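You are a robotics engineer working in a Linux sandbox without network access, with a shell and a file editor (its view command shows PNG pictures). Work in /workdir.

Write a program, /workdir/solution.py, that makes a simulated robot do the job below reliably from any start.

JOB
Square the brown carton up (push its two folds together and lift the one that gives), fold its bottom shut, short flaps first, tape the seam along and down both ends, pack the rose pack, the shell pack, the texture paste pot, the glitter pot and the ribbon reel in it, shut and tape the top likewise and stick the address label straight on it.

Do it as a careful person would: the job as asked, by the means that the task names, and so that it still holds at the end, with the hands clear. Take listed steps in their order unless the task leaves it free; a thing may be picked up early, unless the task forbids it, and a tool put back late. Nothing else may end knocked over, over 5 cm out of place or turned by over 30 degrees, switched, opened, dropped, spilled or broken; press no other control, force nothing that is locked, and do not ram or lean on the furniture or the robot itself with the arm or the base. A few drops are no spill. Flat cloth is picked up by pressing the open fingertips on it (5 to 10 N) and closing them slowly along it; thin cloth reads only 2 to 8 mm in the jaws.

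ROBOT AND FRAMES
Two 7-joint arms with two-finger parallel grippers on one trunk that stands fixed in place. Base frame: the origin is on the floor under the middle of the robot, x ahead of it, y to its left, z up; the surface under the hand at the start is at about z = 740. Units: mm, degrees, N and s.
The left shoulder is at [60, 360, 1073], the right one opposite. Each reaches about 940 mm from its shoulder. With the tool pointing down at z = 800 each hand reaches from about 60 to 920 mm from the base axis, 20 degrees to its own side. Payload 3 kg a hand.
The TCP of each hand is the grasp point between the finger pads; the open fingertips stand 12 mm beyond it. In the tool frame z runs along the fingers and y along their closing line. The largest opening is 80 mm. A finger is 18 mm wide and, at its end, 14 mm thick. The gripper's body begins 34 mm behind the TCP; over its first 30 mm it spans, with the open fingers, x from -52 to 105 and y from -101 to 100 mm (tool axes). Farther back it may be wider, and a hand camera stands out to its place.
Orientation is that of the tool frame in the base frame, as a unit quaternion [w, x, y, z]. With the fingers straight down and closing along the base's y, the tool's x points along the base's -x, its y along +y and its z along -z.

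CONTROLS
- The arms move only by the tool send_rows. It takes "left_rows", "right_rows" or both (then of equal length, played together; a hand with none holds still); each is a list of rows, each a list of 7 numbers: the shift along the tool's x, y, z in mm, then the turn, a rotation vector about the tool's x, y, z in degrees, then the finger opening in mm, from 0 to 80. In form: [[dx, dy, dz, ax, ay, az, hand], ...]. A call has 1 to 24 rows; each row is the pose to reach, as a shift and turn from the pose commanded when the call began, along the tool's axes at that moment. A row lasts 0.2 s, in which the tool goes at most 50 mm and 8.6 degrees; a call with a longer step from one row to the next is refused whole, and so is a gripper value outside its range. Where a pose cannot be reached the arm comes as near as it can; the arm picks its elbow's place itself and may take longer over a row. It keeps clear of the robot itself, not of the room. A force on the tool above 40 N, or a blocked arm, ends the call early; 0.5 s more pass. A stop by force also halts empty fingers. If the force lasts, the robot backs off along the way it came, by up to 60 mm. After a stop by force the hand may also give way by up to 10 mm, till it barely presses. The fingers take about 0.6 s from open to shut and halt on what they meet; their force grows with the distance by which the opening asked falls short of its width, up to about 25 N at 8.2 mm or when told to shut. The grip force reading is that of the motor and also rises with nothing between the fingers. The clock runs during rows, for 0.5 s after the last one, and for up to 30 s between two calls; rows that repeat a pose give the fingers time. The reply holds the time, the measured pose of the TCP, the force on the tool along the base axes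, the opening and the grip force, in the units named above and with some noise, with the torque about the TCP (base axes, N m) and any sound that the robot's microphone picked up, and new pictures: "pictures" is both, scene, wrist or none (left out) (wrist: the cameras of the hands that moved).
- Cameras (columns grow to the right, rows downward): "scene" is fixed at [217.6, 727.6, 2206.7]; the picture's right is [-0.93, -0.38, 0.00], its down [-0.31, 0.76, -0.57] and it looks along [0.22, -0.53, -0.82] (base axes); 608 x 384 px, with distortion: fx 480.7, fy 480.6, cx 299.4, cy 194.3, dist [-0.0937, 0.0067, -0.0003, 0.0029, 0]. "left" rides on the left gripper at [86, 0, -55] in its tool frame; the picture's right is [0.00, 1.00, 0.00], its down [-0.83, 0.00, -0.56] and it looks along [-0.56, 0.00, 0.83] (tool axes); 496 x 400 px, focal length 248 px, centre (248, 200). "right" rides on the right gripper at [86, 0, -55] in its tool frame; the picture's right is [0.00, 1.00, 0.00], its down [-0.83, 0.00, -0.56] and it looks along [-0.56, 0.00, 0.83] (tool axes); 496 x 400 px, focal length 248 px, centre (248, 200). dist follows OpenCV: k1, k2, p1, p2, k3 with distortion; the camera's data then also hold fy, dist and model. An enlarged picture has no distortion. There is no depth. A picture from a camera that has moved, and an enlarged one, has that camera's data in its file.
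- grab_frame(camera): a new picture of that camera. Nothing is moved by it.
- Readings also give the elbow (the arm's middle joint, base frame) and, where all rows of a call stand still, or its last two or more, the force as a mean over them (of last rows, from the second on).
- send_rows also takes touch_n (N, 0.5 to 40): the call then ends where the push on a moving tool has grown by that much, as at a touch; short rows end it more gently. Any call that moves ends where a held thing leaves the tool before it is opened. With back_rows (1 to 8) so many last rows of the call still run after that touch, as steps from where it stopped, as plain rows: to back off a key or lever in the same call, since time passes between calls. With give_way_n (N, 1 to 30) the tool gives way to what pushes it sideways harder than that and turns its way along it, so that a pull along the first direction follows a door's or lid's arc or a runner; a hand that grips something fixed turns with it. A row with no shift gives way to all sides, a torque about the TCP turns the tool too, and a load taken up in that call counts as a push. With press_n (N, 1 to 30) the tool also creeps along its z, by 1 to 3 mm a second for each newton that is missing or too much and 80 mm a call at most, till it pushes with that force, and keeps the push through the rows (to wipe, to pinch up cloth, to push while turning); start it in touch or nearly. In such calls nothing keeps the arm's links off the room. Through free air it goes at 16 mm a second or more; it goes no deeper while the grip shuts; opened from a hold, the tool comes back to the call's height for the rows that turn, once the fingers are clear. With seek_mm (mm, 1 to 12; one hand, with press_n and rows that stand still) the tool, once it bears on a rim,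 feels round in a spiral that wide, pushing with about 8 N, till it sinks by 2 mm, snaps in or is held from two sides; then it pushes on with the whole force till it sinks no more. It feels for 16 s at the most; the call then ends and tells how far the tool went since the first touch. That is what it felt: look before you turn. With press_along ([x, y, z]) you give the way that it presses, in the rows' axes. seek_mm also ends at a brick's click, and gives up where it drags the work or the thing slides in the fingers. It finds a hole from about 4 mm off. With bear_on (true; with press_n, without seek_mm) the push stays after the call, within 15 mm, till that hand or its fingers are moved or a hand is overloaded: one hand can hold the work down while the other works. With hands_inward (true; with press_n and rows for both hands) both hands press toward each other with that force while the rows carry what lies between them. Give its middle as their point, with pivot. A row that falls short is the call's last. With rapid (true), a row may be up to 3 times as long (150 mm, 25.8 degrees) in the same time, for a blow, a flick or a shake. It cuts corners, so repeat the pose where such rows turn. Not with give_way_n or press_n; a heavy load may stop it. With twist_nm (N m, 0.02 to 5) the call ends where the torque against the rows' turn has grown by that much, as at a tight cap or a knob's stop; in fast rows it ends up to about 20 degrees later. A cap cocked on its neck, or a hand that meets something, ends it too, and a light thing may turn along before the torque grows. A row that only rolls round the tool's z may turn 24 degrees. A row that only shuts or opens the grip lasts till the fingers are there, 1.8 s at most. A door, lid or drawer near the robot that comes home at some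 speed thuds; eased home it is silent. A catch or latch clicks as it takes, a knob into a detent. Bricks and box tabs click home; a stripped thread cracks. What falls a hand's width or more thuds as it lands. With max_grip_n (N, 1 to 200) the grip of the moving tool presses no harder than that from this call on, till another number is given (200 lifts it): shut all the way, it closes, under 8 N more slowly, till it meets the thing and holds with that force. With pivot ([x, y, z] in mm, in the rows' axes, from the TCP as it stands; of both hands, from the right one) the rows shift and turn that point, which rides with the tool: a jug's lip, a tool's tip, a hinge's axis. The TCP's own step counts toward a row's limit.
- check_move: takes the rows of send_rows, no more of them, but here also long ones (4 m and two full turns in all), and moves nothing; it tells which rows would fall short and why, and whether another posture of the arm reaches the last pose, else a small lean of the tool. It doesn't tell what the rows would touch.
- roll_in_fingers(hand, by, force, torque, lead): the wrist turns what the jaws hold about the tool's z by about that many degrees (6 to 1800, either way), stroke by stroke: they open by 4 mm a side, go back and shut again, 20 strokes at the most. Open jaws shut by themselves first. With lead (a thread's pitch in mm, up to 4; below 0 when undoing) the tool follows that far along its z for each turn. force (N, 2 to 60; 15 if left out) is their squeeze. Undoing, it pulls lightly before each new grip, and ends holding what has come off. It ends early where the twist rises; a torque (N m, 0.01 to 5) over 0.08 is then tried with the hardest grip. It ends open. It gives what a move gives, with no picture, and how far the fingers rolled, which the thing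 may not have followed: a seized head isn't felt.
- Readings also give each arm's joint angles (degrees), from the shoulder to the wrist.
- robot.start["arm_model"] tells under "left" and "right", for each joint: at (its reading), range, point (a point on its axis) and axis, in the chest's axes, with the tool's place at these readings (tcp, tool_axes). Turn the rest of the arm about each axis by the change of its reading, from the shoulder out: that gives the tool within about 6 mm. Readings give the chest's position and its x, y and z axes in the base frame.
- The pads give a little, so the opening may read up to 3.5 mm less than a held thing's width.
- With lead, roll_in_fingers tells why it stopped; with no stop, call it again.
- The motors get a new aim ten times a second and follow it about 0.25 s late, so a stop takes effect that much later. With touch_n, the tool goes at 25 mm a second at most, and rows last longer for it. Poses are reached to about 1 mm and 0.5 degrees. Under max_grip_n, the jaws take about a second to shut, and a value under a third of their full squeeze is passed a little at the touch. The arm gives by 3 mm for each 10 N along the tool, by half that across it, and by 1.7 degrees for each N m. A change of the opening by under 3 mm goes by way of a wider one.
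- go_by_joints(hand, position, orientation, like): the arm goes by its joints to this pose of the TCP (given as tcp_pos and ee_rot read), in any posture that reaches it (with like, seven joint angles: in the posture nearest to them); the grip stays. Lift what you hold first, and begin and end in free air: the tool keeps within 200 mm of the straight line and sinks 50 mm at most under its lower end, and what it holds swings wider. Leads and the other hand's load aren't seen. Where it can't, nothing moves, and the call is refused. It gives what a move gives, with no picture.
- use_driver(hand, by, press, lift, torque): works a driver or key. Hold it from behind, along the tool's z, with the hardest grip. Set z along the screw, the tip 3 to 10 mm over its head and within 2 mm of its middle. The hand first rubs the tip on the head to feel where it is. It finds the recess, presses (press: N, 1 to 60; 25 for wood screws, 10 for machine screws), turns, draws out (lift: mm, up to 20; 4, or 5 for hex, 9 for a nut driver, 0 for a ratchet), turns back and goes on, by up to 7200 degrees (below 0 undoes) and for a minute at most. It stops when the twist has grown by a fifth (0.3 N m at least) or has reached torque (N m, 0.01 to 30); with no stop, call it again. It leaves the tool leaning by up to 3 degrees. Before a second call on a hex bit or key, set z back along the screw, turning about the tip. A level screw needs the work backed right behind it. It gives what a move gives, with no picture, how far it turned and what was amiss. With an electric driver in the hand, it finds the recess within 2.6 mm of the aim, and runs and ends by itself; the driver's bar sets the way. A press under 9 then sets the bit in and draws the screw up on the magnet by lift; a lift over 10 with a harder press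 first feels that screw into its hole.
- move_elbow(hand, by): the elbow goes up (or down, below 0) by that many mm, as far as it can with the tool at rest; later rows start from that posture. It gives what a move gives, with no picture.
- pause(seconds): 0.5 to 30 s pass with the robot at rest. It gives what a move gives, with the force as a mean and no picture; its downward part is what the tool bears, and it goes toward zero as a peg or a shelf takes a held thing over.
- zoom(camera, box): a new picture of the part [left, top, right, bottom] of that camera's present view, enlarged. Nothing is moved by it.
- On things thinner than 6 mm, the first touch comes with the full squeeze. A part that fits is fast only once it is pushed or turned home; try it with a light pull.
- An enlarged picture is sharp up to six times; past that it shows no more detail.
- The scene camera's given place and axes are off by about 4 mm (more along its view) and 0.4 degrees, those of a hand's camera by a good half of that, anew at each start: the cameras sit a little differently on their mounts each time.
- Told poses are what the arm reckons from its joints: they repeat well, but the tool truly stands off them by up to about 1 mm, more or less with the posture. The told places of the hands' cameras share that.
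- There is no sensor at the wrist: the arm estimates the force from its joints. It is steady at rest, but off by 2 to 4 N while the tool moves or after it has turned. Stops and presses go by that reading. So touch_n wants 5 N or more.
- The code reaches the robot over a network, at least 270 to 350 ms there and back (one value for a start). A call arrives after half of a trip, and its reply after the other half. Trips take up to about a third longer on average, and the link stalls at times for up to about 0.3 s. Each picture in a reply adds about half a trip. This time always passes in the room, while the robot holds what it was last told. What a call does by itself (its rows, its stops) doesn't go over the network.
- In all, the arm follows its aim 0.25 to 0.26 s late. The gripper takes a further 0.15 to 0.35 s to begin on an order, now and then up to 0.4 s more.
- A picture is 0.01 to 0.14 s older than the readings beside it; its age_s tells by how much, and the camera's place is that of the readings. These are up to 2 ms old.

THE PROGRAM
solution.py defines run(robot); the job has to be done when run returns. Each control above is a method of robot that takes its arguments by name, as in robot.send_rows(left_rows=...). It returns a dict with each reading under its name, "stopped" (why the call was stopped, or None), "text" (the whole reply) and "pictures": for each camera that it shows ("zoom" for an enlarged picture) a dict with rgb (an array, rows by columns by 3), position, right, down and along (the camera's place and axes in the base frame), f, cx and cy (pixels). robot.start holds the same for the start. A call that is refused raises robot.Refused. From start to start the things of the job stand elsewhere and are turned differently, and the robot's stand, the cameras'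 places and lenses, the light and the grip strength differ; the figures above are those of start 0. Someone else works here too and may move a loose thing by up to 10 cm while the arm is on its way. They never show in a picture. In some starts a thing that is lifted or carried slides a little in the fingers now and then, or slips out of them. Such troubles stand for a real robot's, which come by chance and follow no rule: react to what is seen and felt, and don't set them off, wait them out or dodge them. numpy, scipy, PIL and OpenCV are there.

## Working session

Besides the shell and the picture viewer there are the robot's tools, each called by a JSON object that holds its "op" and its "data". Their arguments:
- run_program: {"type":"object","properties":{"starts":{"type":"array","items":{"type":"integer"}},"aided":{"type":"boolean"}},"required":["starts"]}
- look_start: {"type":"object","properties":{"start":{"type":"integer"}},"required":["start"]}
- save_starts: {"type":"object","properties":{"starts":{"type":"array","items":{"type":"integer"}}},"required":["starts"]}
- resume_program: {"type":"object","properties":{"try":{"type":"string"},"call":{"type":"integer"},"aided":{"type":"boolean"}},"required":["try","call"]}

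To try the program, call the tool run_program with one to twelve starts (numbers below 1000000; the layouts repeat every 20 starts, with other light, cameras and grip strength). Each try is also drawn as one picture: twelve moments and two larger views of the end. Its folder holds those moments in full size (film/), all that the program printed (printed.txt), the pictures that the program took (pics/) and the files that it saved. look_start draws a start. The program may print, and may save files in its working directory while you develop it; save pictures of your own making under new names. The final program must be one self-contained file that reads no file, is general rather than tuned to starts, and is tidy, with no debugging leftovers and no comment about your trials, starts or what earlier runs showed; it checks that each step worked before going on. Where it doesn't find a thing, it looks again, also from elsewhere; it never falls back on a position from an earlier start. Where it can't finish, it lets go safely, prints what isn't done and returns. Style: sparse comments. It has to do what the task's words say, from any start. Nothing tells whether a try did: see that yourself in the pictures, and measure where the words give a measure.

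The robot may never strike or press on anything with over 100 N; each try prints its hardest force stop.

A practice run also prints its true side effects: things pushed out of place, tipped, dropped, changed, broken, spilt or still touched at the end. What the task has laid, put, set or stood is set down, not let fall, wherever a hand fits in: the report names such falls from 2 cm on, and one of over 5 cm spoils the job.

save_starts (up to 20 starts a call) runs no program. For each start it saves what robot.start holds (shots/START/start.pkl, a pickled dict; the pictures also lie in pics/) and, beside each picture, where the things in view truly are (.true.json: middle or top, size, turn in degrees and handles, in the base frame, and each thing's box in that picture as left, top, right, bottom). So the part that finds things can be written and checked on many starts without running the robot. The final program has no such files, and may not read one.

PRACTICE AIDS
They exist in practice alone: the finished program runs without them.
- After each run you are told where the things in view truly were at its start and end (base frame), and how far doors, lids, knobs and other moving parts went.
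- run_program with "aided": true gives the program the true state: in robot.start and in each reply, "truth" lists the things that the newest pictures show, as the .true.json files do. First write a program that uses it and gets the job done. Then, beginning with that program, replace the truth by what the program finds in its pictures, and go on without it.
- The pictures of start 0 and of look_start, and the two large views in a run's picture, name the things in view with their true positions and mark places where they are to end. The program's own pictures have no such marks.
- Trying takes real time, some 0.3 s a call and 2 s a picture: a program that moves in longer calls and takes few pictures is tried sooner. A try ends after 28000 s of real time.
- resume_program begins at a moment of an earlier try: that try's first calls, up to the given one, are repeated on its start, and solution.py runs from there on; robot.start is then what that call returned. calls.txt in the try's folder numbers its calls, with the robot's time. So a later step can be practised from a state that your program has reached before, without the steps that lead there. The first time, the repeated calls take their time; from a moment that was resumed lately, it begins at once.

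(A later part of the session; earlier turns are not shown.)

```bash
cd /workdir; cat src/job.py
```

```text
FLAP, CARD = 71.0, 3.5
HALF_LONG, HALF_WIDE = 101.75, 71.75
LONG_HINGE, SHORT_HINGE = 50.7, 46.7
ON_FLAPS, ON_BOTTOM = LONG_HINGE + FLAP, LONG_HINGE + CARD / 2
GUN_HIGH = vec(560, -420, 1100), turn(Z, 10) @ DOWN
SIDE = {'left': 1, 'right': -1}
OTHER = {'left': 'right', 'right': 'left'}
LABEL, LABEL_HEIGHT = 'address label', 75

# Where the fingertips go along the carton, the hand's lean there, the thing's slant, and the grip's depth and offset.
BERTHS = {'rose pack': (-56, 10, 35, 10, 29), 'shell pack': (52, 7, 42, 8, 27), 'texture paste pot': (55, 10, 0, 12, 0),
          'glitter pot': (-56, 10, 0, 12, 0), 'ribbon reel': (-4, -7, 0, 10, 0)}


class Stuck(Exception):
    pass


def touch(point, side, tilt, opening=0):
    """The fingertips' lowest edge at point, the camera toward side and the hand leaning that way."""
    t = np.radians(tilt)
    R = tool(-Z * np.cos(t) - side * np.sin(t), side)
    return point - R @ vec(9 * np.sign(tilt), 0, 12), R, opening


def sin(deg):
    return np.sin(np.radians(deg))


def cos(deg):
    return np.cos(np.radians(deg))


def hand_points(opening):
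    blocks = (((-9, 9), opening / 2 + 14, (12,)), ((-11, 11), opening / 2 + 26, (-7,)), ((-52,), 22, (-44, -79)),
              ((73, 105), 25, (-41,)), ((-45, 0, 45), 35, (-110, -160, -220)), *(((-19, 19), y, (-34, -105)) for y in range(21, 102, 20)))
    return np.array([(x, s * y, z) for xs, y, zs in blocks for x in xs for z in zs for s in (-1, 1)], float)


def clearance(points, blocks):
    """The least distance of the points from upright blocks (top face, half sides, rounding)."""
    least = np.inf
    for top, half, rounding in blocks:
        d = points - top.mid
        aside = np.linalg.norm(np.maximum(np.abs(d @ np.c_[top.a, top.b]) - half, 0), axis=1) - rounding
        least = min(least, np.maximum(aside, d[:, 2]).min())
    return least


class Packer(Arms):
    def __init__(self, robot):
        super().__init__(robot)
        self.lens = {h: np.zeros(3) for h in HANDS}
        self.wood = {h: None for h in HANDS}
        self.things, self.packed = {}, []

    def picture(self, h):
        return self.robot.grab_frame(camera=h)['pictures'][h]

    def shot(self, h):
        return Shot(self.picture(h), self.width(h), self.lens[h], self.wood[h])

    def rise(self, h, z):
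        p, R = self.pose(h)
        if p[2] < z - 5:
            self.move(h, vec(p[0], p[1], z))

    def park(self, h):
        p = vec(410, 360 if h == 'left' else -520, 1120)
        if np.linalg.norm(self.pos(h) - p) > 20:
            self.rise(h, 1060)
            self.ready(h, [(p, DOWN)])

    def peer(self, h, eye):
        """A shot straight down from eye, or aslant from nearer by where the arm is too short."""
        for lean, back in ((24, 0), (14, 55), (4, 115), (-6, 185)):
            R = turn(Y, lean) @ DOWN
            p = eye - back * X - R @ LENS
            if self.chain[h].follow([(p, R)])[1] > 8:
                break
        self.rise(h, min(p[2], 1060))
        self.grip[h] = 80
        self.ready(h, [(p, R)])
        if self.width(h) < 78:
            self.move(h, grip=80)
        return self.shot(h)

    def survey(self):
        pics = {h: [self.robot.start['pictures'][h]] for h in HANDS}
        self.path({'left': [(vec(420, 130, 1230), DOWN, 80)], 'right': [(vec(290, -330, 1230), DOWN, 80)]})
        pics['right'].append(self.picture('right'))
        self.move('right', vec(420, -400, 1230))
        shots = []
        for h in HANDS:
            pics[h].append(self.picture(h))
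            offset = lens_offset(pics[h])
            self.lens[h] = self.lens[h] if offset is None else offset
            shots.append(Shot(pics[h][-1], 80, self.lens[h]))
            self.wood[h] = shots[-1].wood
        self.box = find_flat(shots[1], vec(650, -250, 0), 300)
        self.gun = self.gun_home = find_gun(shots[1])
        self.bench = Bench(shots, find_front(Shot(pics['right'][1], 80, self.lens['right'])), self.box)
        self.note_things(shots[0])
        spots = self.bench.spots(112)
        room = self.bench.clear(spots, 10, field(-105, 160, -75, 75) + field(-101, 101, -175, 175))
        mid = spots[np.argmax(np.minimum(room, 25) - 0.1 * np.linalg.norm((spots - (545, -190)) * (1.5, 1), axis=1))]
        self.station = Place(mid, np.interp(mid[0], (520, 620), (15, 7)), TABLE)

    def see_flat(self):
        self.park('left')
        for dx, height, within in ((0, 400, 130), (-80, 480, 300), (60, 480, 300)):
            flat = find_flat(self.peer('right', self.box.at(z=height) + dx * X), self.box.mid, within)
            if flat:
                self.box = flat
                return flat
        raise Stuck('the flat carton is not to be seen')

    def see_box(self, sides, ends=None, size=(206, 152, 14)):
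        """Finds the carton from above; sides and ends are the heights of its outline."""
        for height, within in ((240, 110), (240, 110), (330, 200), (240, 110), (240, 110)):
            box = find_box(self.peer('right', self.box.at(z=sides + height)), self.box, within, size, sides, ends or (sides, sides))
            if box:
                moved, self.box = np.linalg.norm(box.mid - self.box.mid), box
                if moved < 35:
                    return box
        raise Stuck('the carton does not look as it should')

    def slide_flat(self):
        """Slides the flat carton to where both hands fit beside its folds, bottom flaps toward the robot."""
        outline = field(-172, 172, -121, 121)
        need = outline + field(-292, -172, -24, 24) + field(-250, -172, -105, 105) + field(172, 245, -20, 20)
        spots, best = self.bench.spots(82), (-np.inf,)
        for deg in range(-100, -79, 5):
            worth = (np.minimum(self.bench.clear(spots, deg, need), 28) - 0.4 * abs(deg + 90)
                     - 0.06 * np.linalg.norm(spots - (530, -290), axis=1))
            best = max(best, (worth.max(), deg, np.argmax(worth)))
        goal = Place(spots[best[2]], best[1], TABLE)
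        for _ in range(7):
            flat = self.see_flat()
            by = wrap(goal.deg - flat.deg)
            if abs(by) < 4 and np.linalg.norm(goal.mid - flat.mid) < 12:
                return
            by, parts = np.clip(by + 3 * np.sign(by), -110, 110), np.linspace(0.2, 1, 5)
            room = np.min([self.bench.clear(mids, deg, outline) for t in parts for mids, deg in (
                (flat.mid[:2] + (spots - flat.mid[:2]) * t, flat.deg + 0.1 * by * t), (spots, flat.deg + by * (0.1 + 0.8 * t)),
                (spots + (goal.mid[:2] - spots) * t, flat.deg + by * (0.9 + 0.1 * t)))], axis=0)
            via = spots[np.argmax(np.minimum(room, 25) - 0.03 * np.linalg.norm(spots - (flat.mid + goal.mid)[:2] / 2, axis=1))]

            def on(mid, part, z):
                return touch(Place(mid, flat.deg + by * part, TABLE).at(15, 0, z), heading(180 + by * (part - 0.5)), 0, 80)

            self.ready('right', [on(flat.mid, 0, 90), on(flat.mid, 0, 8), on(via, 0.5, 8), on(goal.mid, 1, 8)])
            self.move('right', *on(flat.mid, 0, 20))
            self.move('right', *on(flat.mid, 0, -2), touch_n=7)
            z = self.pos('right')[2] - TABLE - 12 - 2
            self.path({'right': [on(flat.mid, 0, z), on(via, 0.1, z), on(via, 0.9, z), on(goal.mid, 1, z)]}, speed=80, spin=25)
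            self.move('right', *on(goal.mid, 1, 60))
        raise Stuck('the flat carton does not slide into place')

    def square(self):
        flat = self.box

        def stop(tilt, z, back=0):
            return touch(flat.at(-177 - back - 18 * cos(tilt), 0, z), -flat.a, tilt)

        R = tool(-Z * cos(12) - flat.a * sin(12), -flat.b)
        outer = np.sign(R[:, 1] @ flat.a)

        def hook(tip, opening=70):
            return tip - R @ vec(0, outer * opening / 2, 12), R, opening

        def swing(deg):
            return 140 * (flat.a * cos(deg) + Z * sin(deg))

        self.ready('right', [hook(flat.at(182, 0, 110)), hook(flat.at(182, 0, 6)), hook(flat.at(-70, 0, 110))])
        self.ready('left', [stop(8, 110), stop(8, 0), stop(26, 0)])
        self.path({'left': [stop(8, 60), stop(8, 10)], 'right': [hook(flat.at(182, 0, 60)), hook(flat.at(182, 0, 7.5))]}, speed=100)
        self.move('left', *stop(8, -6), touch_n=7, speed=12)
        floor = self.pos('left')[2] - stop(8, 0)[0][2] + 0.3
        self.move('left', *stop(8, floor))
        if not self.move('right', *hook(flat.at(145, 0, 7.5)), touch_n=7, speed=15):
            raise Stuck('the fingers missed the folds')
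        crease = self.pos('right') + R @ vec(0, outer * 35, 12) - swing(0)
        self.move('right', *hook(crease + swing(0) - 16 * flat.a), speed=20, hold=2)
        crease += flat.a * (self.force('right') @ flat.a / 1.3 - 16)
        print('   floor', floor, 'fold', (crease - flat.mid) @ flat.a + 140, crease[2])
        for deg, newtons in ((0, 26), (4, 27), (12, 24), (25, 15), (45, 7), (62, 5), (77, 4)):
            self.path({'right': [hook(crease + swing(deg) - newtons / 1.3 * flat.a, np.interp(deg, (12, 62), (70, 40)))],
                       'left': [stop(np.interp(deg, (12, 70), (8, 26)), floor)]}, speed=30, hold=1)
            show(self, str(deg), ['right']); peek(self)
        self.move('right', self.aim['right'][0] - swing(77) / 7, touch_n=12, speed=12)
        hub = self.pos('right') - swing(77)
        self.move('right', hub + swing(78) * 0.96, hold=1)
        self.move('left', *stop(26, 130, 110), speed=120)
        for deg in (86, 95, 104, 113, 122, 129, 136):
            self.move('right', hub + swing(deg) * np.interp(deg, (100, 134), (0.96, 0.975)), speed=40)
        show(self, str(deg), ['right']); peek(self)
        self.path({'right': [(hub + swing(deg) + Z * 2,) for deg in (130, 120, 110, 100, 90)] + [(hub + swing(80) + Z * 60,)]}, speed=60)
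        self.park('left')
        self.box = Place(flat.at(-72), flat.deg, TABLE)
        self.see_box(147, size=(202, 243, 4))

    def tip_over(self, start, end, half, first, lift):
        """Clamps the carton between both hands at start and sets it down at end, a quarter turn away from the robot."""
        def clamp(h, t, z, deg, gap):
            now = Place(start.mid + (end.mid - start.mid) * t, start.deg + (end.deg - start.deg) * t, z)
            inward = -SIDE[h] * now.b
            R = turn(now.b, deg) @ tool(inward * cos(27) - Z * sin(27), Z)
            return now.mid - inward * (half + gap) - R @ vec(9, 0, 12), R, 50

        def both(*ways, **opts):
            return self.path({h: [clamp(h, *w) for w in ways] for h in HANDS}, **opts)

        last, low, down = first + 90, start.mid[2], end.mid[2]
        for h in HANDS[::-1]:
            self.ready(h, [clamp(h, *w) for w in ((0, 1070, 0, 70), (0, low, first, 20), (1, down, last, 0))])
        both((0, low + 50, first, 35), (0, low, first, 15), speed=150)
        both((0, low, first, -3.5), speed=25, hold=2)
        show(self, 'clamp')
        both(*[(t, TABLE + lift, first + 90 * t, -3.5) for t in np.linspace(0, 1, 7)], (1, down + 10, last, -3.5), speed=100, spin=25)
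        show(self, 'turned'); peek(self)
        both((1, down, last, -3.5), speed=25, hold=1)
        both((1, down, last, 15), (1, down + 60, last / 2, 45), (1, 1060, 0, 70), speed=150)
        self.park('left')

    def stand_up(self):
        box = self.box
        self.box = Place((max(box.mid[0], self.bench.front + 95), box.mid[1]), box.deg, TABLE)
        self.tip_over(box.place(-4, -20, 98.5, 90), self.box.place(0, 25, ON_FLAPS + 20, 90), 103.5, -30, 190)
        self.carry(2 * ON_FLAPS)

    def carry(self, height):
        """Takes the open carton to the station by a long flap."""
        goal = self.station
        for _ in range(4):
            box = self.see_box(height, (height - 4,) * 2)
            by = wrap(goal.deg - box.deg - 25, 180) + 25
            if abs(by) < 5 and np.linalg.norm(box.mid - goal.mid) < 14:
                self.box = Place(box.mid, goal.deg - by, TABLE)
                self.box.skew = box.skew
                return

            def pinch(t, z, opening=None):
                now = Place(box.mid + (goal.mid - box.mid) * t, goal.deg - by * (1 - t), TABLE)
                return now.at(0, -HALF_WIDE, height - 15 + z), tool(-Z, -now.a), opening

            self.ready('right', [pinch(0, 70), pinch(0, 0), pinch(0.5, 0), pinch(1, 0)])
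            self.move('right', *pinch(0, 0, 60), speed=100)
            self.move('right', grip=0, hold=2)
            self.path({'right': [pinch(t, 30) for t in np.linspace(0, 1, 5)] + [pinch(1, 0)]}, speed=100)
            self.move('right', grip=40, hold=2)
            self.box = goal
        raise Stuck('the carton does not stay in its place')

    def fold(self, level):
        """Folds the upper flaps of the carton, whose middle is at level, and leaves the left hand pressing them shut."""
        rim = level + ON_FLAPS
        for end in (1, -1):
            box = self.box
            hinge = heading(box.deg + 90 + box.skew)
            inward = -end * np.cross(hinge, Z)

            def edge(deg, z):
                return touch(box.at(end * HALF_LONG, 0, level + SHORT_HINGE + FLAP * cos(deg) + 1.75 * sin(deg) + z)
                             - 35 * hinge + inward * (FLAP * sin(deg) - 5), -hinge, 0)

            self.grip['right'] = 0
            self.ready('right', [edge(0, 45), edge(90, 0)])
            self.move('right', *edge(0, 8), hold=2)
            self.move('right', *edge(0, -4.5), speed=25, hold=1)
            ft(self, 'right', 'edge')
            self.path({'right': [edge(deg, z) for deg, z in ((8, -4.5), (16, -4), (30, -2), (45, -1.5), (60, -1), (75, -1), (90, -1), (108, -1))]}, speed=50, hold=1)
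            self.path({'right': [edge(80, 3), edge(60, 3), edge(45, 3), edge(45, 70)]}, speed=150)
            self.see_box(rim, (rim - 4 if end > 0 else level + SHORT_HINGE, level + SHORT_HINGE))
        box = self.box

        def pin(z):
            return touch(box.at(0, 36, level + SHORT_HINGE + 1.75 + z), box.b, 0, 80)

        def push(h, deg, gap=0):
            return self.outside(h, level, deg, gap)

        self.ready('right', [(push('right', 0, 60)[0] + 130 * Z, push('right', 0)[1]), push('right', 0), push('right', 90)])
        self.move('right', *push('right', 0, 50))
        self.ready('left', [pin(130), pin(0), push('left', 0, 30), push('left', 85), self.press(level, -72, 0, 0, 40)])
        self.move('left', *pin(50))
        self.move('left', *pin(-10), speed=60, hold=1)
        ft(self, 'left', 'pin'); peek(self)
        self.path({'right': [push('right', deg) for deg in range(-24, 90, 12)]}, speed=50, hold=1)
        ft(self, 'right', 'push'); peek(self)
        self.path({'left': [pin(90), (pin(90)[0] + 110 * box.b, push('left', 0)[1], 0), push('left', 0, 50), push('left', -22)]})
        self.path({'left': [push('left', deg) for deg in range(-11, 90, 11)]}, speed=50, hold=1)
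        self.path({'left': [push('left', 60, 3), push('left', 40, 5), self.press(level, -30, 40, 75, 70, 80), self.press(level, -72, 12, 65, 40, 80)]}, speed=120)
        self.path({'left': [self.press(level, -72, 6, 30, 40, 80), self.press(level, -72, 0, -7, 40)]}, speed=50, hold=1)
        ft(self, 'left', 'held')
        self.move('right', *push('right', 80, 120))
        self.see_box(level + ON_BOTTOM, size=(201, 145, 2))

    def press(self, level, a, b, z, bearing, opening=60):
        """The left hand on the shut flaps, leaning toward the robot (bearing 0) or the left (90)."""
        return touch(self.box.at(a, b, level + ON_BOTTOM + z), heading(self.box.deg + 180 - bearing), 40, opening)

    def take_gun(self):
        for _ in range(6):
            gun = self.gun
            self.rise('right', 1060)
            self.grip['right'] = 80
            self.ready('right', [self.handle(gun, 270), self.handle(gun, 0)])
            self.move('right', *self.handle(gun, 150))
            self.gun = find_gun(self.shot('right'))
            if np.linalg.norm(self.gun.mid - gun.mid) > 15:
                continue
            self.move('right', *self.handle(self.gun, 55), 60)
            self.move('right', *self.handle(self.gun, 0), touch_n=12)
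            self.move('right', grip=0, hold=2)
            self.move('right', *self.handle(self.gun, 300), speed=120)
            if self.width('right') > 18:
                return
        raise Stuck('the tape gun could not be taken up')

    @staticmethod
    def handle(gun, z):
        return gun.at(-75, -27, 29 + z), tool(-Z, -gun.a)

    def put_gun(self):
        self.path({'right': [self.handle(self.gun, 300), self.handle(self.gun, 25)]}, speed=150)
        self.move('right', *self.handle(self.gun, -5), touch_n=7)
        self.move('right', grip=60, hold=2)
        self.move('right', *self.handle(self.gun, 250))

    def tape(self, level):
        """Rolls the tape up the far end, along the seam and down the near end, and cuts it."""
        self.take_gun()
        box = self.box

        def roller(a, z, lean, b=0):
            head, back = box.a * sin(lean) - Z * cos(lean), box.a * cos(lean) + Z * sin(lean)
            return box.at(a, b, level + z) - 179.5 * head + 32.5 * back, tool(box.b, -head), 0

        def roll(*ways, speed=50, **opts):
            self.path({'right': [roller(*w) for w in ways]}, speed=speed, spin=20, hold=2, **opts)
            print('    roll', np.array(ways[-1]), self.force('right'), self.last['text'].count('rip,') + self.last['text'].count(' rip\n'))
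            return self.force('right')

        self.path({'right': [GUN_HIGH, roller(125, 255 - level, 30, -100), roller(135, 110, 0)]})
        roll((130, 0, 0), speed=120)
        idle = roll((123, 0, 0))
        wall = 111.0
        for _ in range(4):
            lack = 5 - (roll((wall, 0, 0)) - idle) @ box.a
            if abs(lack) < 1.5:
                break
            wall -= np.clip(lack, -4, 4)
        roll((wall, 48, 0))
        idle = roll((wall + 7, 58, 8), (110, 78, 22), (96, 78, 30))
        self.move('right', *roller(96, 50, 30), touch_n=7, speed=15)
        top = self.pos('right')[2] - roller(96, 0, 30)[0][2] - 2.5
        for a, lean in ((96, 30), (55, 30), (5, 35), (-45, 40), (-98, 45)):
            top += np.clip(0.3 * ((roll((a, top, lean)) - idle)[2] - 8), -2.5, 6)
            if a == 55:
                self.path({'left': [self.press(level, *w) for w in ((-72, 0, 20, 40), (-50, 55, 20, 65), (0, 58, 20, 90))]}, speed=100)
                self.move('left', *self.press(level, 0, 58, -10, 90), speed=40, hold=1)
        roll((-105, top + 4, 48), (-113, top, 55), (-108.5, top - 4.5, 55))
        idle = roll((-113, top, 55), (-119, top - 5, 58), (-121, top - 18, 58))
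        wall = -111.0
        for z in top - np.arange(18, 70, 10):
            wall += np.clip(0.6 * (6 + (roll((wall - 7, z + 5, 58), (wall - 7, z, 58), (wall, z, 58)) - idle) @ box.a), -3, 3)
        for lean in (48, 43, 39, 35):
            roll((wall - 2, z, lean))
            if 'snap' in self.last['text']:
                break
        roll((-145, z + 5, 42), (-145, 130, 30), speed=100)
        self.move('left', *self.press(level, 0, 100, 130, 90))
        self.park('left')
        self.path({'right': [roller(125, 255 - level, 30, -100), GUN_HIGH]})
        self.put_gun()

    def turn_over(self):
        box, goal = self.see_box(ON_FLAPS + ON_BOTTOM, size=(201, 145, 2)), self.station
        halfway = goal.place(deg=-12)
        self.tip_over(box.place(-15, 0, ON_FLAPS), halfway.place(z=118.5), 73.5, -30, 185)
        self.box = halfway.place(-33)
        box = self.see_box(207, size=(170, 145, 3))
        self.tip_over(box.place(9, 0, 103.5), goal.place(z=ON_BOTTOM + 24), 73.5, -60, 145)
        self.box = goal
        self.see_box(ON_BOTTOM + ON_FLAPS, (ON_BOTTOM + ON_FLAPS - 4,) * 2)

    def outside(self, h, level, deg, gap=0):
        """The shut fingers on the outside of a long flap that leans inward by deg."""
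        side = SIDE[h] * self.box.b
        up, out = Z * cos(deg) - side * sin(deg), Z * sin(deg) + side * cos(deg)
        R = tool(-Z - side, side)
        point = self.box.at(z=level + LONG_HINGE) + side * HALF_WIDE + up * (55 - max(deg, 0) / 9)
        return point + out * (1.75 + gap + 9 * abs(R[:, 0] @ out)) - 12 * R[:, 2], R, 0

    def spread(self):
        """Bends both long top flaps outward, to let a hand down to the rim."""
        def inside(h, deg, z=0):
            side = SIDE[h] * self.box.b
            return touch(self.box.at(z=ON_BOTTOM + LONG_HINGE + 55 * cos(deg) + 1.75 * sin(deg) + z)
                         + side * (HALF_WIDE + 55 * sin(deg) - 1.75 * cos(deg)), side, 20)

        for h in HANDS[::-1]:
            self.grip[h] = 0
            self.ready(h, [inside(h, 20, 90), inside(h, -14), inside(h, 100)])
        self.path({h: [inside(h, -14, 40), inside(h, -14)] for h in HANDS}, speed=100)
        for degs in ((0,15,30),(45,60),(75,90),(100,)):
            self.path({h: [inside(h, deg) for deg in degs] for h in HANDS}, speed=60, hold=1)
            show(self); peek(self)
        self.path({h: [inside(h, deg, z) for deg, z in ((75, 2), (50, 2), (45, 130))] for h in HANDS}, speed=120)
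        self.park('left')

    def note_things(self, shot):
        """Notes where the label and the goods outside the carton are, and tells which ones the shot shows."""
        found = {name: find_good(shot, name, vec(*shot.eye[:2], TABLE + 6 + GOODS[name][3]), 420)
                 for name in GOODS if name not in self.packed}
        found[LABEL] = find_label(shot, vec(*shot.eye[:2], TABLE + LABEL_HEIGHT), 520)
        found = {name: top for name, top in found.items() if top}
        self.things.update(found)
        return found

    def hunt(self, name):
        near = [top.mid for other, top in self.things.items() if other == name or name not in self.things]
        eyes = [vec(self.bench.front + x, y, 1170) for y in (100, 330, -200, -480) for x in (230, 80)]
        for eye in ([np.mean(near, axis=0) + vec(-20, 0, 300)] if near else []) + eyes:
            h = 'left' if eye[1] > -110 else 'right'
            self.park(OTHER[h])
            if name in self.note_things(self.peer(h, eye)):
                return self.things[name]
        raise Stuck('the %s is not to be seen' % name)

    def berth(self, name, z=0):
        a, lean = BERTHS[name][:2]
        R = touch(Z, -np.sign(a) * self.box.a, lean)[1]
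        return self.box.at(a, 0, ON_BOTTOM * 2 - 46 * cos(lean) + 19 * abs(sin(lean)) + z) - 12 * R[:, 2], R

    def plan_pick(self, name):
        """The hand and the pose for taking a thing so that it hangs as wanted in the carton."""
        top, width, (_, lean, hang, depth, offset) = self.things[name], GOODS[name][2], BERTHS[name]
        blocks = [(self.box.place(z=150), (92, 120), 10), (self.box.place(z=172), (95, 65), 10)]
        for other, place in self.things.items():
            if other == LABEL:
                blocks += [(place, (35, 20), 10), (place.place(38), (50, 50), 10)]
            elif other != name:
                a, b = np.array(GOODS[other][1:3]) / 2
                blocks.append((place, (0, 0), a) if a == b else (place, (a - 5, b - 5), 5))
        options = []
        for deg in (0, 180) if hang else range(0, 360, 15):
            for tilt in np.linspace(hang, lean, 4) if hang else (0,):
                for sway in (0, -4, 4, -8, 8) if hang else (0,):
                    side = heading(top.deg + deg)
                    R = turn(side, sway) @ touch(Z, side, lean - tilt)[1]
                    p = top.mid - depth * Z - offset * side - 12 * R[:, 2]
                    room = clearance(p + hand_points(width + 14) @ R.T, blocks)
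                    options.append((-4 * min(room, 6) - 0.1 * min(room, 20) - 0.5 * tilt + abs(sway), p, R, (deg, tilt, sway, room)))
        for _, p, R, info in sorted(options, key=lambda o: o[0]):
            look = turn(Z, azimuth(-R[:, 0])) @ turn(Y, 15) @ DOWN
            poses = [(top.mid + z * Z - 35 * look[:, 0], look) for z in (230, 95)]
            poses += [(p, R), (p + 230 * Z, R), self.berth(name, 190), self.berth(name)]
            spare, h = max((self.chain[h].follow(poses)[1], h) for h in HANDS)
            if spare > 8:
                print('   pick', name, h, np.array(info), round(spare))
                return h, poses
        raise Stuck('the %s is out of reach' % name)

    def pack_one(self, name):
        top, width = self.hunt(name), GOODS[name][2]
        h, poses = self.plan_pick(name)
        p, R = poses[2]
        self.park(OTHER[h])
        self.grip[h] = 80
        self.ready(h, poses)
        self.move(h, *poses[1])
        now = find_good(self.shot(h), name, top.mid, 120)
        print('   shift', now.mid - top.mid); truth(self.rep, name)
        p = p + now.mid - top.mid
        self.path({h: [(p + 50 * Z, R, width + 14), (p + 20 * Z,)]})
        self.move(h, p, touch_n=10)
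        self.move(h, grip=0, hold=2); ft(self, h, 'grip')
        self.path({h: poses[3:5] + [self.berth(name, 50)]}, speed=150)
        self.shot(h)
        self.move(h, *self.berth(name, -8), speed=40, hold=2); ft(self, h, 'down'); print(self.berth(name)[0])
        self.shot(h); truth(self.rep, name)
        self.move(h, grip=width + 8, hold=3)
        self.move(h, *self.berth(name, 190))
        self.shot(h); truth(self.rep, name); tell(self.rep)
        self.packed.append(name)
        del self.things[name]

    def pack(self):
        for name in GOODS:
            self.pack_one(name)

    def raise_flaps(self):
        self.park('left')
        self.see_box(148, (170, 170), (206, 256, 8))
        for h in HANDS[::-1]:
            self.grip[h] = 0
            p, R, _ = self.outside(h, ON_BOTTOM, -52, 25)
            aside = p + SIDE[h] * self.box.b * 25
            self.ready(h, [(aside + 150 * Z, R), (p, R), self.outside(h, ON_BOTTOM, 48)])
            self.path({h: [(aside + 20 * Z,), (p,)]}, speed=120)
        self.path({h: [self.outside(h, ON_BOTTOM, deg) for deg in np.linspace(-52, 14, 7)] for h in HANDS}, speed=50, hold=1)
        self.path({h: [self.outside(h, ON_BOTTOM, -10, 40)] for h in HANDS}, speed=100)
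        self.park('left')
        self.see_box(ON_BOTTOM + ON_FLAPS, (ON_BOTTOM + ON_FLAPS - 4,) * 2)

    def label(self):
        def pinch(place, a, z, pitch, opening=None):
            R = tool(place.a * cos(pitch) - Z * sin(pitch), place.b)
            return place.at(a, 0, z) - 12 * R[:, 2], R, opening

        def dab(a, z, opening=0, bearing=-45, tilt=35):
            return touch(goal.at(a, 0, z), heading(goal.deg + bearing), tilt, opening)

        goal = self.box.place(-3, 33, 2 * ON_BOTTOM)
        sheet = self.hunt(LABEL)
        self.ready('left', [pinch(sheet, -70, 200, 35), pinch(sheet, -70, 0, 35), pinch(sheet, -12, 140, 35),
                            pinch(goal, 0, 110, 50), pinch(goal, -24, 11, 50)])
        self.move('left', *pinch(sheet, -70, 0, 35, 36))
        self.move('left', *pinch(sheet, -30, 0, 35), speed=40)
        self.path({'left': [pinch(sheet, -28, 7, 35, 20), pinch(sheet, -28, 8, 35, 5)]}, speed=20, hold=3)
        self.move('left', grip=0, hold=5, give_way_n=4); ft(self, 'left', 'shut'); self.spy('shut')
        self.path({'left': [pinch(sheet, a, z, 35) for a, z in ((-27, 14), (-24, 24), (-19, 36), (-13, 52))]}, speed=25)
        self.path({'left': [pinch(sheet, -12, 140, 35), pinch(goal, 2, 110, 50), pinch(goal, 2, 70, 50)]}, speed=150)
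        self.grip['right'] = 0
        self.ready('right', [dab(130, 130), dab(30, 0), dab(-30, 0, 0, -90, 10)])
        self.move('right', *dab(90, 30)); self.spy('over', 'z0')
        for k, (a, z) in enumerate(((2, 59), (-8, 50), (-17, 35), (-22.5, 21), (-24.5, 12.5))):
            self.move('left', *pinch(goal, a, z, 50), speed=25, hold=1); ft(self, 'left', 'lay'); self.spy('lay', 'z%d' % (k + 1))
        for a in (30, 5):
            self.path({'right': [dab(a, 12), dab(a, -3)]}, speed=40, hold=2); show(self)
            if a == 30:
                self.move('right', *dab(a, 12))
        self.spy('pressed', 'z6')
        self.move('left', *pinch(goal, -21, 16, 50, 10), hold=3); show(self)
        self.move('left', *pinch(goal, -55, 28, 50), speed=20); show(self); self.spy('off', 'z7')
        self.park('left')
        for a, opening in ((-22, 0), (-36, 0), (-15, 30), (15, 30)):
            self.path({'right': [(self.aim['right'][0] + 18 * Z,), dab(a, 15, opening, -90, 10), dab(a, -3, opening, -90, 10)]}, speed=50, hold=2); ft(self, 'right', 'dab')
        self.spy('dabbed', 'z8')
        self.see_box(105, size=(201, 145, 2)); self.spy('end', 'z9')
```

```bash
cd /workdir; cat src/kin.py src/see.py
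```

```text
class Chain:
    """Kinematics of one arm in the base frame, for many postures at once."""

    def __init__(self, start, hand):
        m = start['arm_model'][hand]
        C, c = np.array(start['chest axes'], float).T, np.array(start['chest position'], float)
        self.at = np.array(m['at'], float)
        self.lo, self.hi = np.array(m['range'], float).T
        self.points = np.array(m['point'], float) @ C.T + c
        self.axes = np.array([unit(C @ np.array(a)) for a in m['axis']])
        self.skews = np.array([np.cross(np.eye(3), a) for a in self.axes])
        self.tcp = C @ np.array(m['tcp'], float) + c
        self.R = Rot.from_matrix(C @ np.array(m['tool_axes'], float).T).as_matrix()
        self.seeds = np.array([[15 - s, 25, s, 115, w, 55, r]
                               for s in (-50, 0, 50) for w in (-80, 0, 80) for r in (-150, -45, 60)], float)

    def forward(self, q):
        a = np.radians(q - self.at)[:, :, None, None]
        turns = np.eye(3) + np.sin(a) * self.skews + (1 - np.cos(a)) * (self.skews @ self.skews)
        R, t = np.tile(np.eye(3), (len(q), 1, 1)), 0.0
        points, axes = np.zeros((2, len(q), 7, 3))
        for i in range(7):
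            points[:, i], axes[:, i] = R @ self.points[i] + t, R @ self.axes[i]
            R = R @ turns[:, i]
            t = points[:, i] - R @ self.points[i]
        return R @ self.tcp + t, R @ self.R, points, axes

    def inverse(self, p, R, q, rounds):
        """The postures reached from q, and how many degrees each has to spare (below 0: not reached)."""
        mid, half = (self.lo + self.hi) / 2, (self.hi - self.lo) / 2
        for k in range(rounds + 1):
            p1, R1, points, axes = self.forward(q)
            err = np.c_[(p - p1) / 300, Rot.from_matrix(R @ R1.transpose(0, 2, 1)).as_rotvec()]
            size = np.linalg.norm(err, axis=1)
            if k == rounds:
                break
            Jt = np.concatenate([np.cross(axes, p1[:, None] - points) / 300, axes], axis=2)
            J = Jt.transpose(0, 2, 1)
            Ji = Jt @ np.linalg.inv(J @ Jt + 2e-3 * np.eye(6))
            dq = Ji @ (err * np.minimum(1, 0.6 / (size[:, None] + 1e-9)))[..., None]
            if k < rounds - 3:
                strain = ((q - mid) / half) ** 5 + q * vec(0, 0, 0.002, 0, 0, 0, 0)
                dq -= 0.4 * (np.eye(7) - Ji @ J) @ strain[..., None]
            q = np.clip(q + np.degrees(np.clip(dq[..., 0], -0.6, 0.6)), self.lo, self.hi)
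        spare = np.minimum(np.minimum(q - self.lo, self.hi - q).min(axis=1), (q[:, 3] - 28) / 2)
        return q, np.where(size < 0.006, spare, -1 - 100 * size)

    def follow(self, poses, seeds=None):
        """The best first posture for passing through poses, and the least it has to spare on the way."""
        first, spare = self.inverse(*poses[0][:2], self.seeds if seeds is None else seeds, 25)
        q = first
        for (p0, R0, *_), (p1, R1, *_) in zip(poses, poses[1:]):
            r = Rot.from_matrix(R0.T @ R1).as_rotvec()
            n = int(max(np.linalg.norm(p1 - p0) / 80, np.linalg.norm(r) / 0.3)) + 1
            for i in range(1, n + 1):
                q, s = self.inverse(p0 + (p1 - p0) * i / n, R0 @ Rot.from_rotvec(r * i / n).as_matrix(), q, 7)
                spare = np.minimum(spare, s)
        k = np.argmax(np.minimum(spare, 25) - 0.05 * np.abs(first[:, 2]))
        return first[k], spare[k], q[k]

TABLE = 740.0
LENS = vec(86, 0, -55)
PAD = vec(45, 38.6, 94.3)

# Colours as (red - green, blue - green) in log units, relative to the table's wood.
WHITE, PINK, BLUE, PURPLE = vec(-.20, .28), vec(.02, .24), vec(-.50, .44), vec(-.16, .52)
MINT, YELLOW = vec(-.64, .18), vec(-.05, -.33)

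# Telling colour, length, width and height.
GOODS = {'rose pack': (PINK, 80, 50, 30), 'shell pack': (BLUE, 70, 45, 26), 'texture paste pot': (MINT, 52, 52, 40),
         'glitter pot': (YELLOW, 38, 38, 38), 'ribbon reel': (PURPLE, 52, 52, 26)}


def heading(deg):
    return turn(Z, deg) @ X


def azimuth(v):
    return float(np.degrees(np.arctan2(v[1], v[0])))


def wrap(deg, period=360):
    return (deg + period / 2) % period - period / 2


def disc(r):
    return cv2.getStructuringElement(cv2.MORPH_ELLIPSE, (2 * int(r) + 1,) * 2)


class Place:
    """A level frame: a lies along its heading and b to the left of that."""

    skew = width = 0.0

    def __init__(self, mid, deg, z):
        self.mid, self.deg = vec(mid[0], mid[1], z), deg
        self.a, self.b = heading(deg), heading(deg + 90)

    def at(self, a=0.0, b=0.0, z=0.0):
        return self.mid + a * self.a + b * self.b + z * Z

    def place(self, a=0.0, b=0.0, z=0.0, deg=0.0):
        return Place(self.at(a, b), self.deg + deg, self.mid[2] + z)


def lens_offset(pics):
    """How far a hand camera sits off its told place, in its own axes, from where it sees the open finger pads."""
    grey = np.max([np.asarray(p['rgb'], np.float32).max(axis=2) for p in pics], axis=0)
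    f, cx, cy = (pics[0][k] for k in ('f', 'cx', 'cy'))
    rays = []
    for s in (-1, 1):
        u, v = int(cx + s * f * PAD[0] / PAD[2]) - 45, int(cy + f * PAD[1] / PAD[2]) - 55
        part = cv2.GaussianBlur(grey[v:v + 110, u:u + 90], (0, 0), 0.8)
        dark = np.median(part[45:65, 37:53])
        mask = cv2.morphologyEx(np.uint8(part < dark + 0.45 * (np.median(part) - dark)), cv2.MORPH_OPEN, disc(2))
        rims = cv2.findContours(mask, cv2.RETR_EXTERNAL, cv2.CHAIN_APPROX_NONE)[0]
        m = cv2.moments(max(rims, key=cv2.contourArea)) if rims else {'m00': 0}
        if not 1500 < m['m00'] * (248 / f) ** 2 < 2900:
            return None
        rays.append(vec((u + 0.5 + m['m10'] / m['m00'] - cx) / f, (v + 0.5 + m['m01'] / m['m00'] - cy) / f, 1))
    if abs(rays[0][1] - rays[1][1]) > 0.015:
        return None
    return PAD * vec(0, 1, 1) - (rays[0] + rays[1]) * PAD[0] / (rays[1][0] - rays[0][0])


class Shot:
    """A hand camera's picture as brightness and two colour differences, all relative to the wood."""

    def __init__(self, pic, opening, offset, wood=None):
        self.axes = np.array([pic['right'], pic['down'], pic['along']], float)
        self.eye = np.array(pic['position'], float) + offset @ self.axes
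        self.f, self.centre = pic['f'], vec(pic['cx'], pic['cy']) - 0.5
        r, g, b = np.log(np.asarray(pic['rgb'], np.float32) + 8).transpose(2, 0, 1)
        tone = np.dstack([g, r - g, b - g])
        hidden = np.zeros(g.shape, np.uint8)
        for s in (-1, 1):
            u = 1.08 * opening - 3
            finger = [(u, 272), (1.2 * u + 52, 272), (1.5 * u + 125, 345), (1.8 * u + 150, 400), (u + 20, 400), (u, 350)]
            cv2.fillPoly(hidden, [np.int32([(self.centre[0] + s * x, y) for x, y in finger])], 1)
        soft = cv2.blur(tone, (5, 5))[hidden == 0]
        brown = soft[(soft[:, 1] - soft[:, 2] > 0.3) & (np.abs(soft[:, 1] + soft[:, 2] + 0.1) < 0.2)]
        base = np.median(brown if len(brown) > 500 else soft, axis=0)
        self.wood = base[1:] if wood is None else wood
        self.tone = tone - np.float32([base[0], *self.wood])
        self.tone[hidden > 0] = np.nan

    def at(self, points):
        """The tones seen at these points (rows x columns x 3); nan where they are out of sight."""
        d = (points - self.eye) @ self.axes.T
        uv = np.float32(self.centre + self.f * d[..., :2] / np.maximum(d[..., 2:], 1))
        return cv2.remap(self.tone, uv[..., 0], uv[..., 1], cv2.INTER_LINEAR, borderValue=(np.nan,) * 3)


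class Plan:
    """A shot laid out on the level plane at height z."""

    def __init__(self, shot, z, low=(200, -950), high=(1100, 600), step=2.0):
        self.low, self.step, self.z = np.array(low[:2], float), step, z
        x, y = np.meshgrid(np.arange(low[0], high[0], step), np.arange(low[1], high[1], step))
        self.points = np.dstack([x, y, np.full_like(x, z)])
        tone = shot.at(self.points)
        self.seen = np.isfinite(tone[..., 0])
        self.tone = np.nan_to_num(tone)
        self.light, self.red, self.blue = self.tone.transpose(2, 0, 1)

    def like(self, colour, within):
        return np.hypot(self.red - colour[0], self.blue - colour[1]) < within

    def patches(self, mask, close=0, clean=0, least=100):
        """(middle, long side, short side, heading of the long side, mask) of each patch."""
        mask = cv2.morphologyEx(np.uint8(mask), cv2.MORPH_CLOSE, disc(close / self.step))
        cv2.drawContours(mask, cv2.findContours(mask, cv2.RETR_EXTERNAL, cv2.CHAIN_APPROX_SIMPLE)[0], -1, 1, -1)
        mask = cv2.morphologyEx(mask, cv2.MORPH_OPEN, disc(clean / self.step))
        for rim in cv2.findContours(mask, cv2.RETR_EXTERNAL, cv2.CHAIN_APPROX_SIMPLE)[0]:
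            if cv2.contourArea(rim) * self.step ** 2 >= least:
                mid, (w, h), deg = cv2.minAreaRect(rim)
                yield (vec(*(self.low + self.step * np.array(mid)), self.z), self.step * max(w, h), self.step * min(w, h),
                       deg + 90 * (h > w), cv2.drawContours(np.zeros_like(mask), [rim], 0, 1, -1))


def cardness(tone):
    """About 1 on brown card, which is a shade greener than the wood, and about 0 on all else."""
    green, warm = -tone[..., 1] - tone[..., 2], tone[..., 1] - tone[..., 2]
    return np.clip(green / 0.05, -0.4, 1.6) * np.clip((warm + 0.2) / 0.1, 0, 1)


def spot_card(shot, z, size, near, within, headings):
    """The rough middle and heading of a level rectangle of card, and how well it stands out."""
    step = 4.0
    r = int(np.hypot(*size) / 2 / step) + 6
    plan = Plan(shot, z, near - within - r * step, near + within + r * step, step / 2)
    card = cv2.resize(cardness(cv2.blur(plan.tone, (3, 3))), None, fx=0.5, fy=0.5, interpolation=cv2.INTER_AREA)
    x, y = np.meshgrid(*[np.arange(-r, r + 1) * step] * 2)
    best = (-1,)
    for deg in headings:
        c, s, _ = heading(deg)
        out = np.maximum(np.abs(x * c + y * s) - size[0] / 2, np.abs(y * c - x * s) - size[1] / 2)
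        inner, outer = (out < 0) & (out > -18), (out > 0) & (out < 18)
        fit = cv2.matchTemplate(card, np.float32(inner / inner.sum() - outer / outer.sum()), cv2.TM_CCORR)
        _, score, _, at = cv2.minMaxLoc(fit)
        if score > best[0]:
            best = score, vec(*(plan.low + step * (np.array(at) + r + 0.25)), z), deg
    return best


def edge_pair(shot, mid, deg, length, gap, reach=10.0, slack=3.0, swing=5.0, slope=0.0):
    """Two parallel card edges, gap apart and about deg in heading: their sideways shift, heading, gap and strength."""
    along, across = heading(deg), heading(deg + 90)
    pixel = np.linalg.norm(shot.eye - mid) / shot.f
    s = np.linspace(-length / 2, length / 2, 60)
    pad = int(2 * (slack + 8 * pixel))
    t = np.arange(-int(2 * reach) - pad, int(2 * reach) + pad + 1) / 2
    best = (-np.inf,)
    for lean in np.arange(-swing, swing + 0.1, 0.5):
        sides = []
        for side in (-1, 1):
            offset = side * gap / 2 / np.cos(np.radians(lean)) + t + s[:, None] * np.tan(np.radians(lean))
            tone = shot.at(mid + side * slope / 2 * Z + s[:, None, None] * along + offset[..., None] * across)
            hue = -side * gaussian_filter1d(cardness(tone), 4 * pixel, order=1) * 10 * pixel
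            light = gaussian_filter1d(tone[..., 0], 1.4 * pixel, order=1) * 3.5 * pixel
            light = np.abs(np.nan_to_num(light).reshape(5, 12, -1).mean(axis=1))
            sides.append(np.nan_to_num(hue).mean(axis=0) + 0.6 * (light / (light + 0.08)).mean(axis=0))
        for d in range(-int(2 * slack), int(2 * slack) + 1):
            one, other = np.roll(sides[0], d)[pad:-pad], np.roll(sides[1], -d)[pad:-pad]
            both = one + other - 0.15 * (d / 2 / slack) ** 2
            k = np.argmax(both)
            if both[k] > best[0]:
                best = both[k], t[pad + k], deg + lean, gap + d, min(one[k], other[k])
    return best[1:]


def find_flat(shot, near, within):
    """The flat carton's middle and its heading from the left fold to the right one."""
    score, mid, deg = spot_card(shot, TABLE + 8, (343, 241), near, within, range(0, 180, 3))
    if score < 0.35:
        return None
    shift, lean, _, _ = edge_pair(shot, mid, deg, 320, 241)
    mid = mid + shift * heading(deg + 90)
    shift, deg, _, _ = edge_pair(shot, mid, lean - 90, 220, 340.5, slack=1.5, swing=2)
    mid, deg = mid + shift * heading(lean), deg + 90
    s, t = np.meshgrid(np.arange(18, 44), np.r_[-112:-58:2, 58:112:2])
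    slots = [np.nan_to_num(shot.at(mid - s[..., None] * heading(d) + t[..., None] * heading(d + 90))[..., 0])
             for d in (deg, deg + 180)]
    depth = [np.mean(np.median(v, axis=1) - v.min(axis=1)) for v in slots]
    return Place(mid, wrap(deg + 180 * np.argmax(depth)), TABLE) if abs(depth[0] - depth[1]) > 0.08 else None


def find_box(shot, near, within, size, sides, ends):
    """The carton seen from above, where its outline lies at these heights along the sides and at both ends."""
    above = shot.eye[2] - TABLE
    outline = size[0] * (above - sides) / (above - np.mean(ends)), size[1]
    score, mid, deg = spot_card(shot, TABLE + sides, outline, near.mid, within, near.deg + np.arange(-45, 46, 3))
    shift, lean, width, one = edge_pair(shot, mid, deg, size[0] - 30, size[1], reach=16, slack=size[2])
    mid = vec(*(mid + shift * heading(deg + 90))[:2], TABLE + np.mean(ends))
    shift, deg, length, other = edge_pair(shot, mid, lean - 90, 122, size[0], 22, 1.5, 9, ends[1] - ends[0])
    print('     box score %.2f edges %.2f %.2f size %.0f %.0f' % (score, one, other, length, width))
    box = Place(mid + shift * heading(lean), lean, TABLE)
    box.skew, box.width = deg + 90 - lean, width
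    return box if score > 0.3 and one > 0.3 else None


def find_gun(shot):
    """The middle of the tape roll and the heading from the handle to the head."""
    def teal(z):
        plan = Plan(shot, z, step=1.5)
        return list(plan.patches((plan.red < -0.6) & (plan.blue > 0.05), close=3, clean=4, least=1200))

    for hub, long, short, *_ in teal(TABLE + 55):
        if 62 < short and long < 84:
            for mid, long, short, deg, _ in teal(TABLE + 38):
                deg += 180 * ((hub - mid) @ heading(deg) < 0)
                if long > 85 and short < 50 and np.linalg.norm((hub - 122 * heading(deg) - 27 * heading(deg + 90) - mid)[:2]) < 30:
                    return Place(hub, wrap(deg), TABLE)
    return None


def find_front(shot):
    """The x of the table's front edge."""
    plan = Plan(shot, TABLE, (220, -700), (640, 100))
    rise = np.abs(plan.light[:, 3:] - plan.light[:, :-3]) * (plan.seen[:, 3:] & plan.seen[:, :-3])
    return 223.0 + 2 * np.argmax(np.median(rise, axis=0))


def find_good(shot, name, near, within):
    """A thing's top face at about the height of near, headed along its long side."""
    colour, length, width, _ = GOODS[name]
    plan = Plan(shot, near[2], near - within, near + within, 1.0 if within > 150 else 0.5)
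    tinted = plan.like(colour, 0.2 if name.endswith('pot') else 0.14)
    face = tinted if name.endswith('pot') else tinted | plan.like(WHITE, 0.11) | plan.like((WHITE + colour) / 2, 0.11)
    found = []
    for *_, mask in plan.patches(face & plan.seen & (plan.light > -1.2), close=3, clean=6, least=500):
        bright = plan.light > np.percentile(plan.light[mask > 0], 85) - (0.22 if name.endswith('pot') else 0.45)
        for mid, long, short, deg, top in plan.patches((mask > 0) & bright, close=4, clean=7, least=500):
            misfit = abs(long - length) + abs(short - width)
            if misfit < 20 and tinted[top > 0].mean() > 0.05:
                found.append((misfit, Place(mid, deg, near[2])))
    return min(found, key=lambda f: f[0])[1] if found else None


def find_label(shot, near, within):
    """The label at the height of near, headed along its long side and away from the robot."""
    plan = Plan(shot, near[2], near - within, near + within, 1.0 if within > 150 else 0.5)
    for *_, mask in plan.patches(plan.like(WHITE, 0.13) & (plan.light > -1.2), close=3, clean=12, least=4000):
        bright = plan.light > np.percentile(plan.light[mask > 0], 95) - 0.4
        for mid, long, short, deg, _ in plan.patches((mask > 0) & bright, close=3, clean=12, least=4000):
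            if abs(long - 92) < 8 and abs(short - 62) < 8:
                return Place(mid, wrap(deg, 180), near[2])
    return None


class Bench:
    """How much room the table leaves between the things on it."""

    def __init__(self, shots, front, flat):
        self.front = front
        plans = [Plan(shot, TABLE, step=4.0) for shot in shots]
        self.low, points = plans[0].low, plans[0].points
        free = (np.abs((points - flat.mid) @ flat.a) < 180) & (np.abs((points - flat.mid) @ flat.b) < 130)
        free |= points[..., 0] < front + 8
        board = False
        for plan in plans:
            light, red, blue = cv2.blur(plan.tone, (3, 3)).transpose(2, 0, 1)
            board |= (red + blue < -0.02) & (red - blue < -0.05) & (np.hypot(red, blue) < 0.2)
            free |= plan.seen & (np.hypot(red, blue) < 0.14) & (light > -0.8)
        taken = cv2.morphologyEx(np.uint8(~free), cv2.MORPH_OPEN, disc(2))
        taken |= cv2.morphologyEx(np.uint8(~free | board), cv2.MORPH_OPEN, disc(2)) & cv2.dilate(taken, disc(6))
        self.room = 4 * cv2.distanceTransform(1 - taken, cv2.DIST_L2, 5)

    def spots(self, margin):
        return np.array([(x, y) for x in np.arange(max(self.front + margin, 450), 700, 10) for y in range(-440, -120, 8)])

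    def clear(self, mids, deg, points):
        """For each middle, the least distance to a thing from these points about it."""
        at = np.reshape(mids, (-1, 1, 2)) + np.array(points) @ turn(Z, deg)[:2, :2].T
        i, j = np.clip(np.int32((at - self.low) / 4 + 0.5), 0, np.array(self.room.shape[::-1]) - 1).transpose(2, 0, 1)
        return self.room[j, i].min(axis=1)


def field(a0, a1, b0, b1):
    return [(a, b) for a in np.linspace(a0, a1, int((a1 - a0) / 25) + 2) for b in np.linspace(b0, b1, int((b1 - b0) / 25) + 2)]
```

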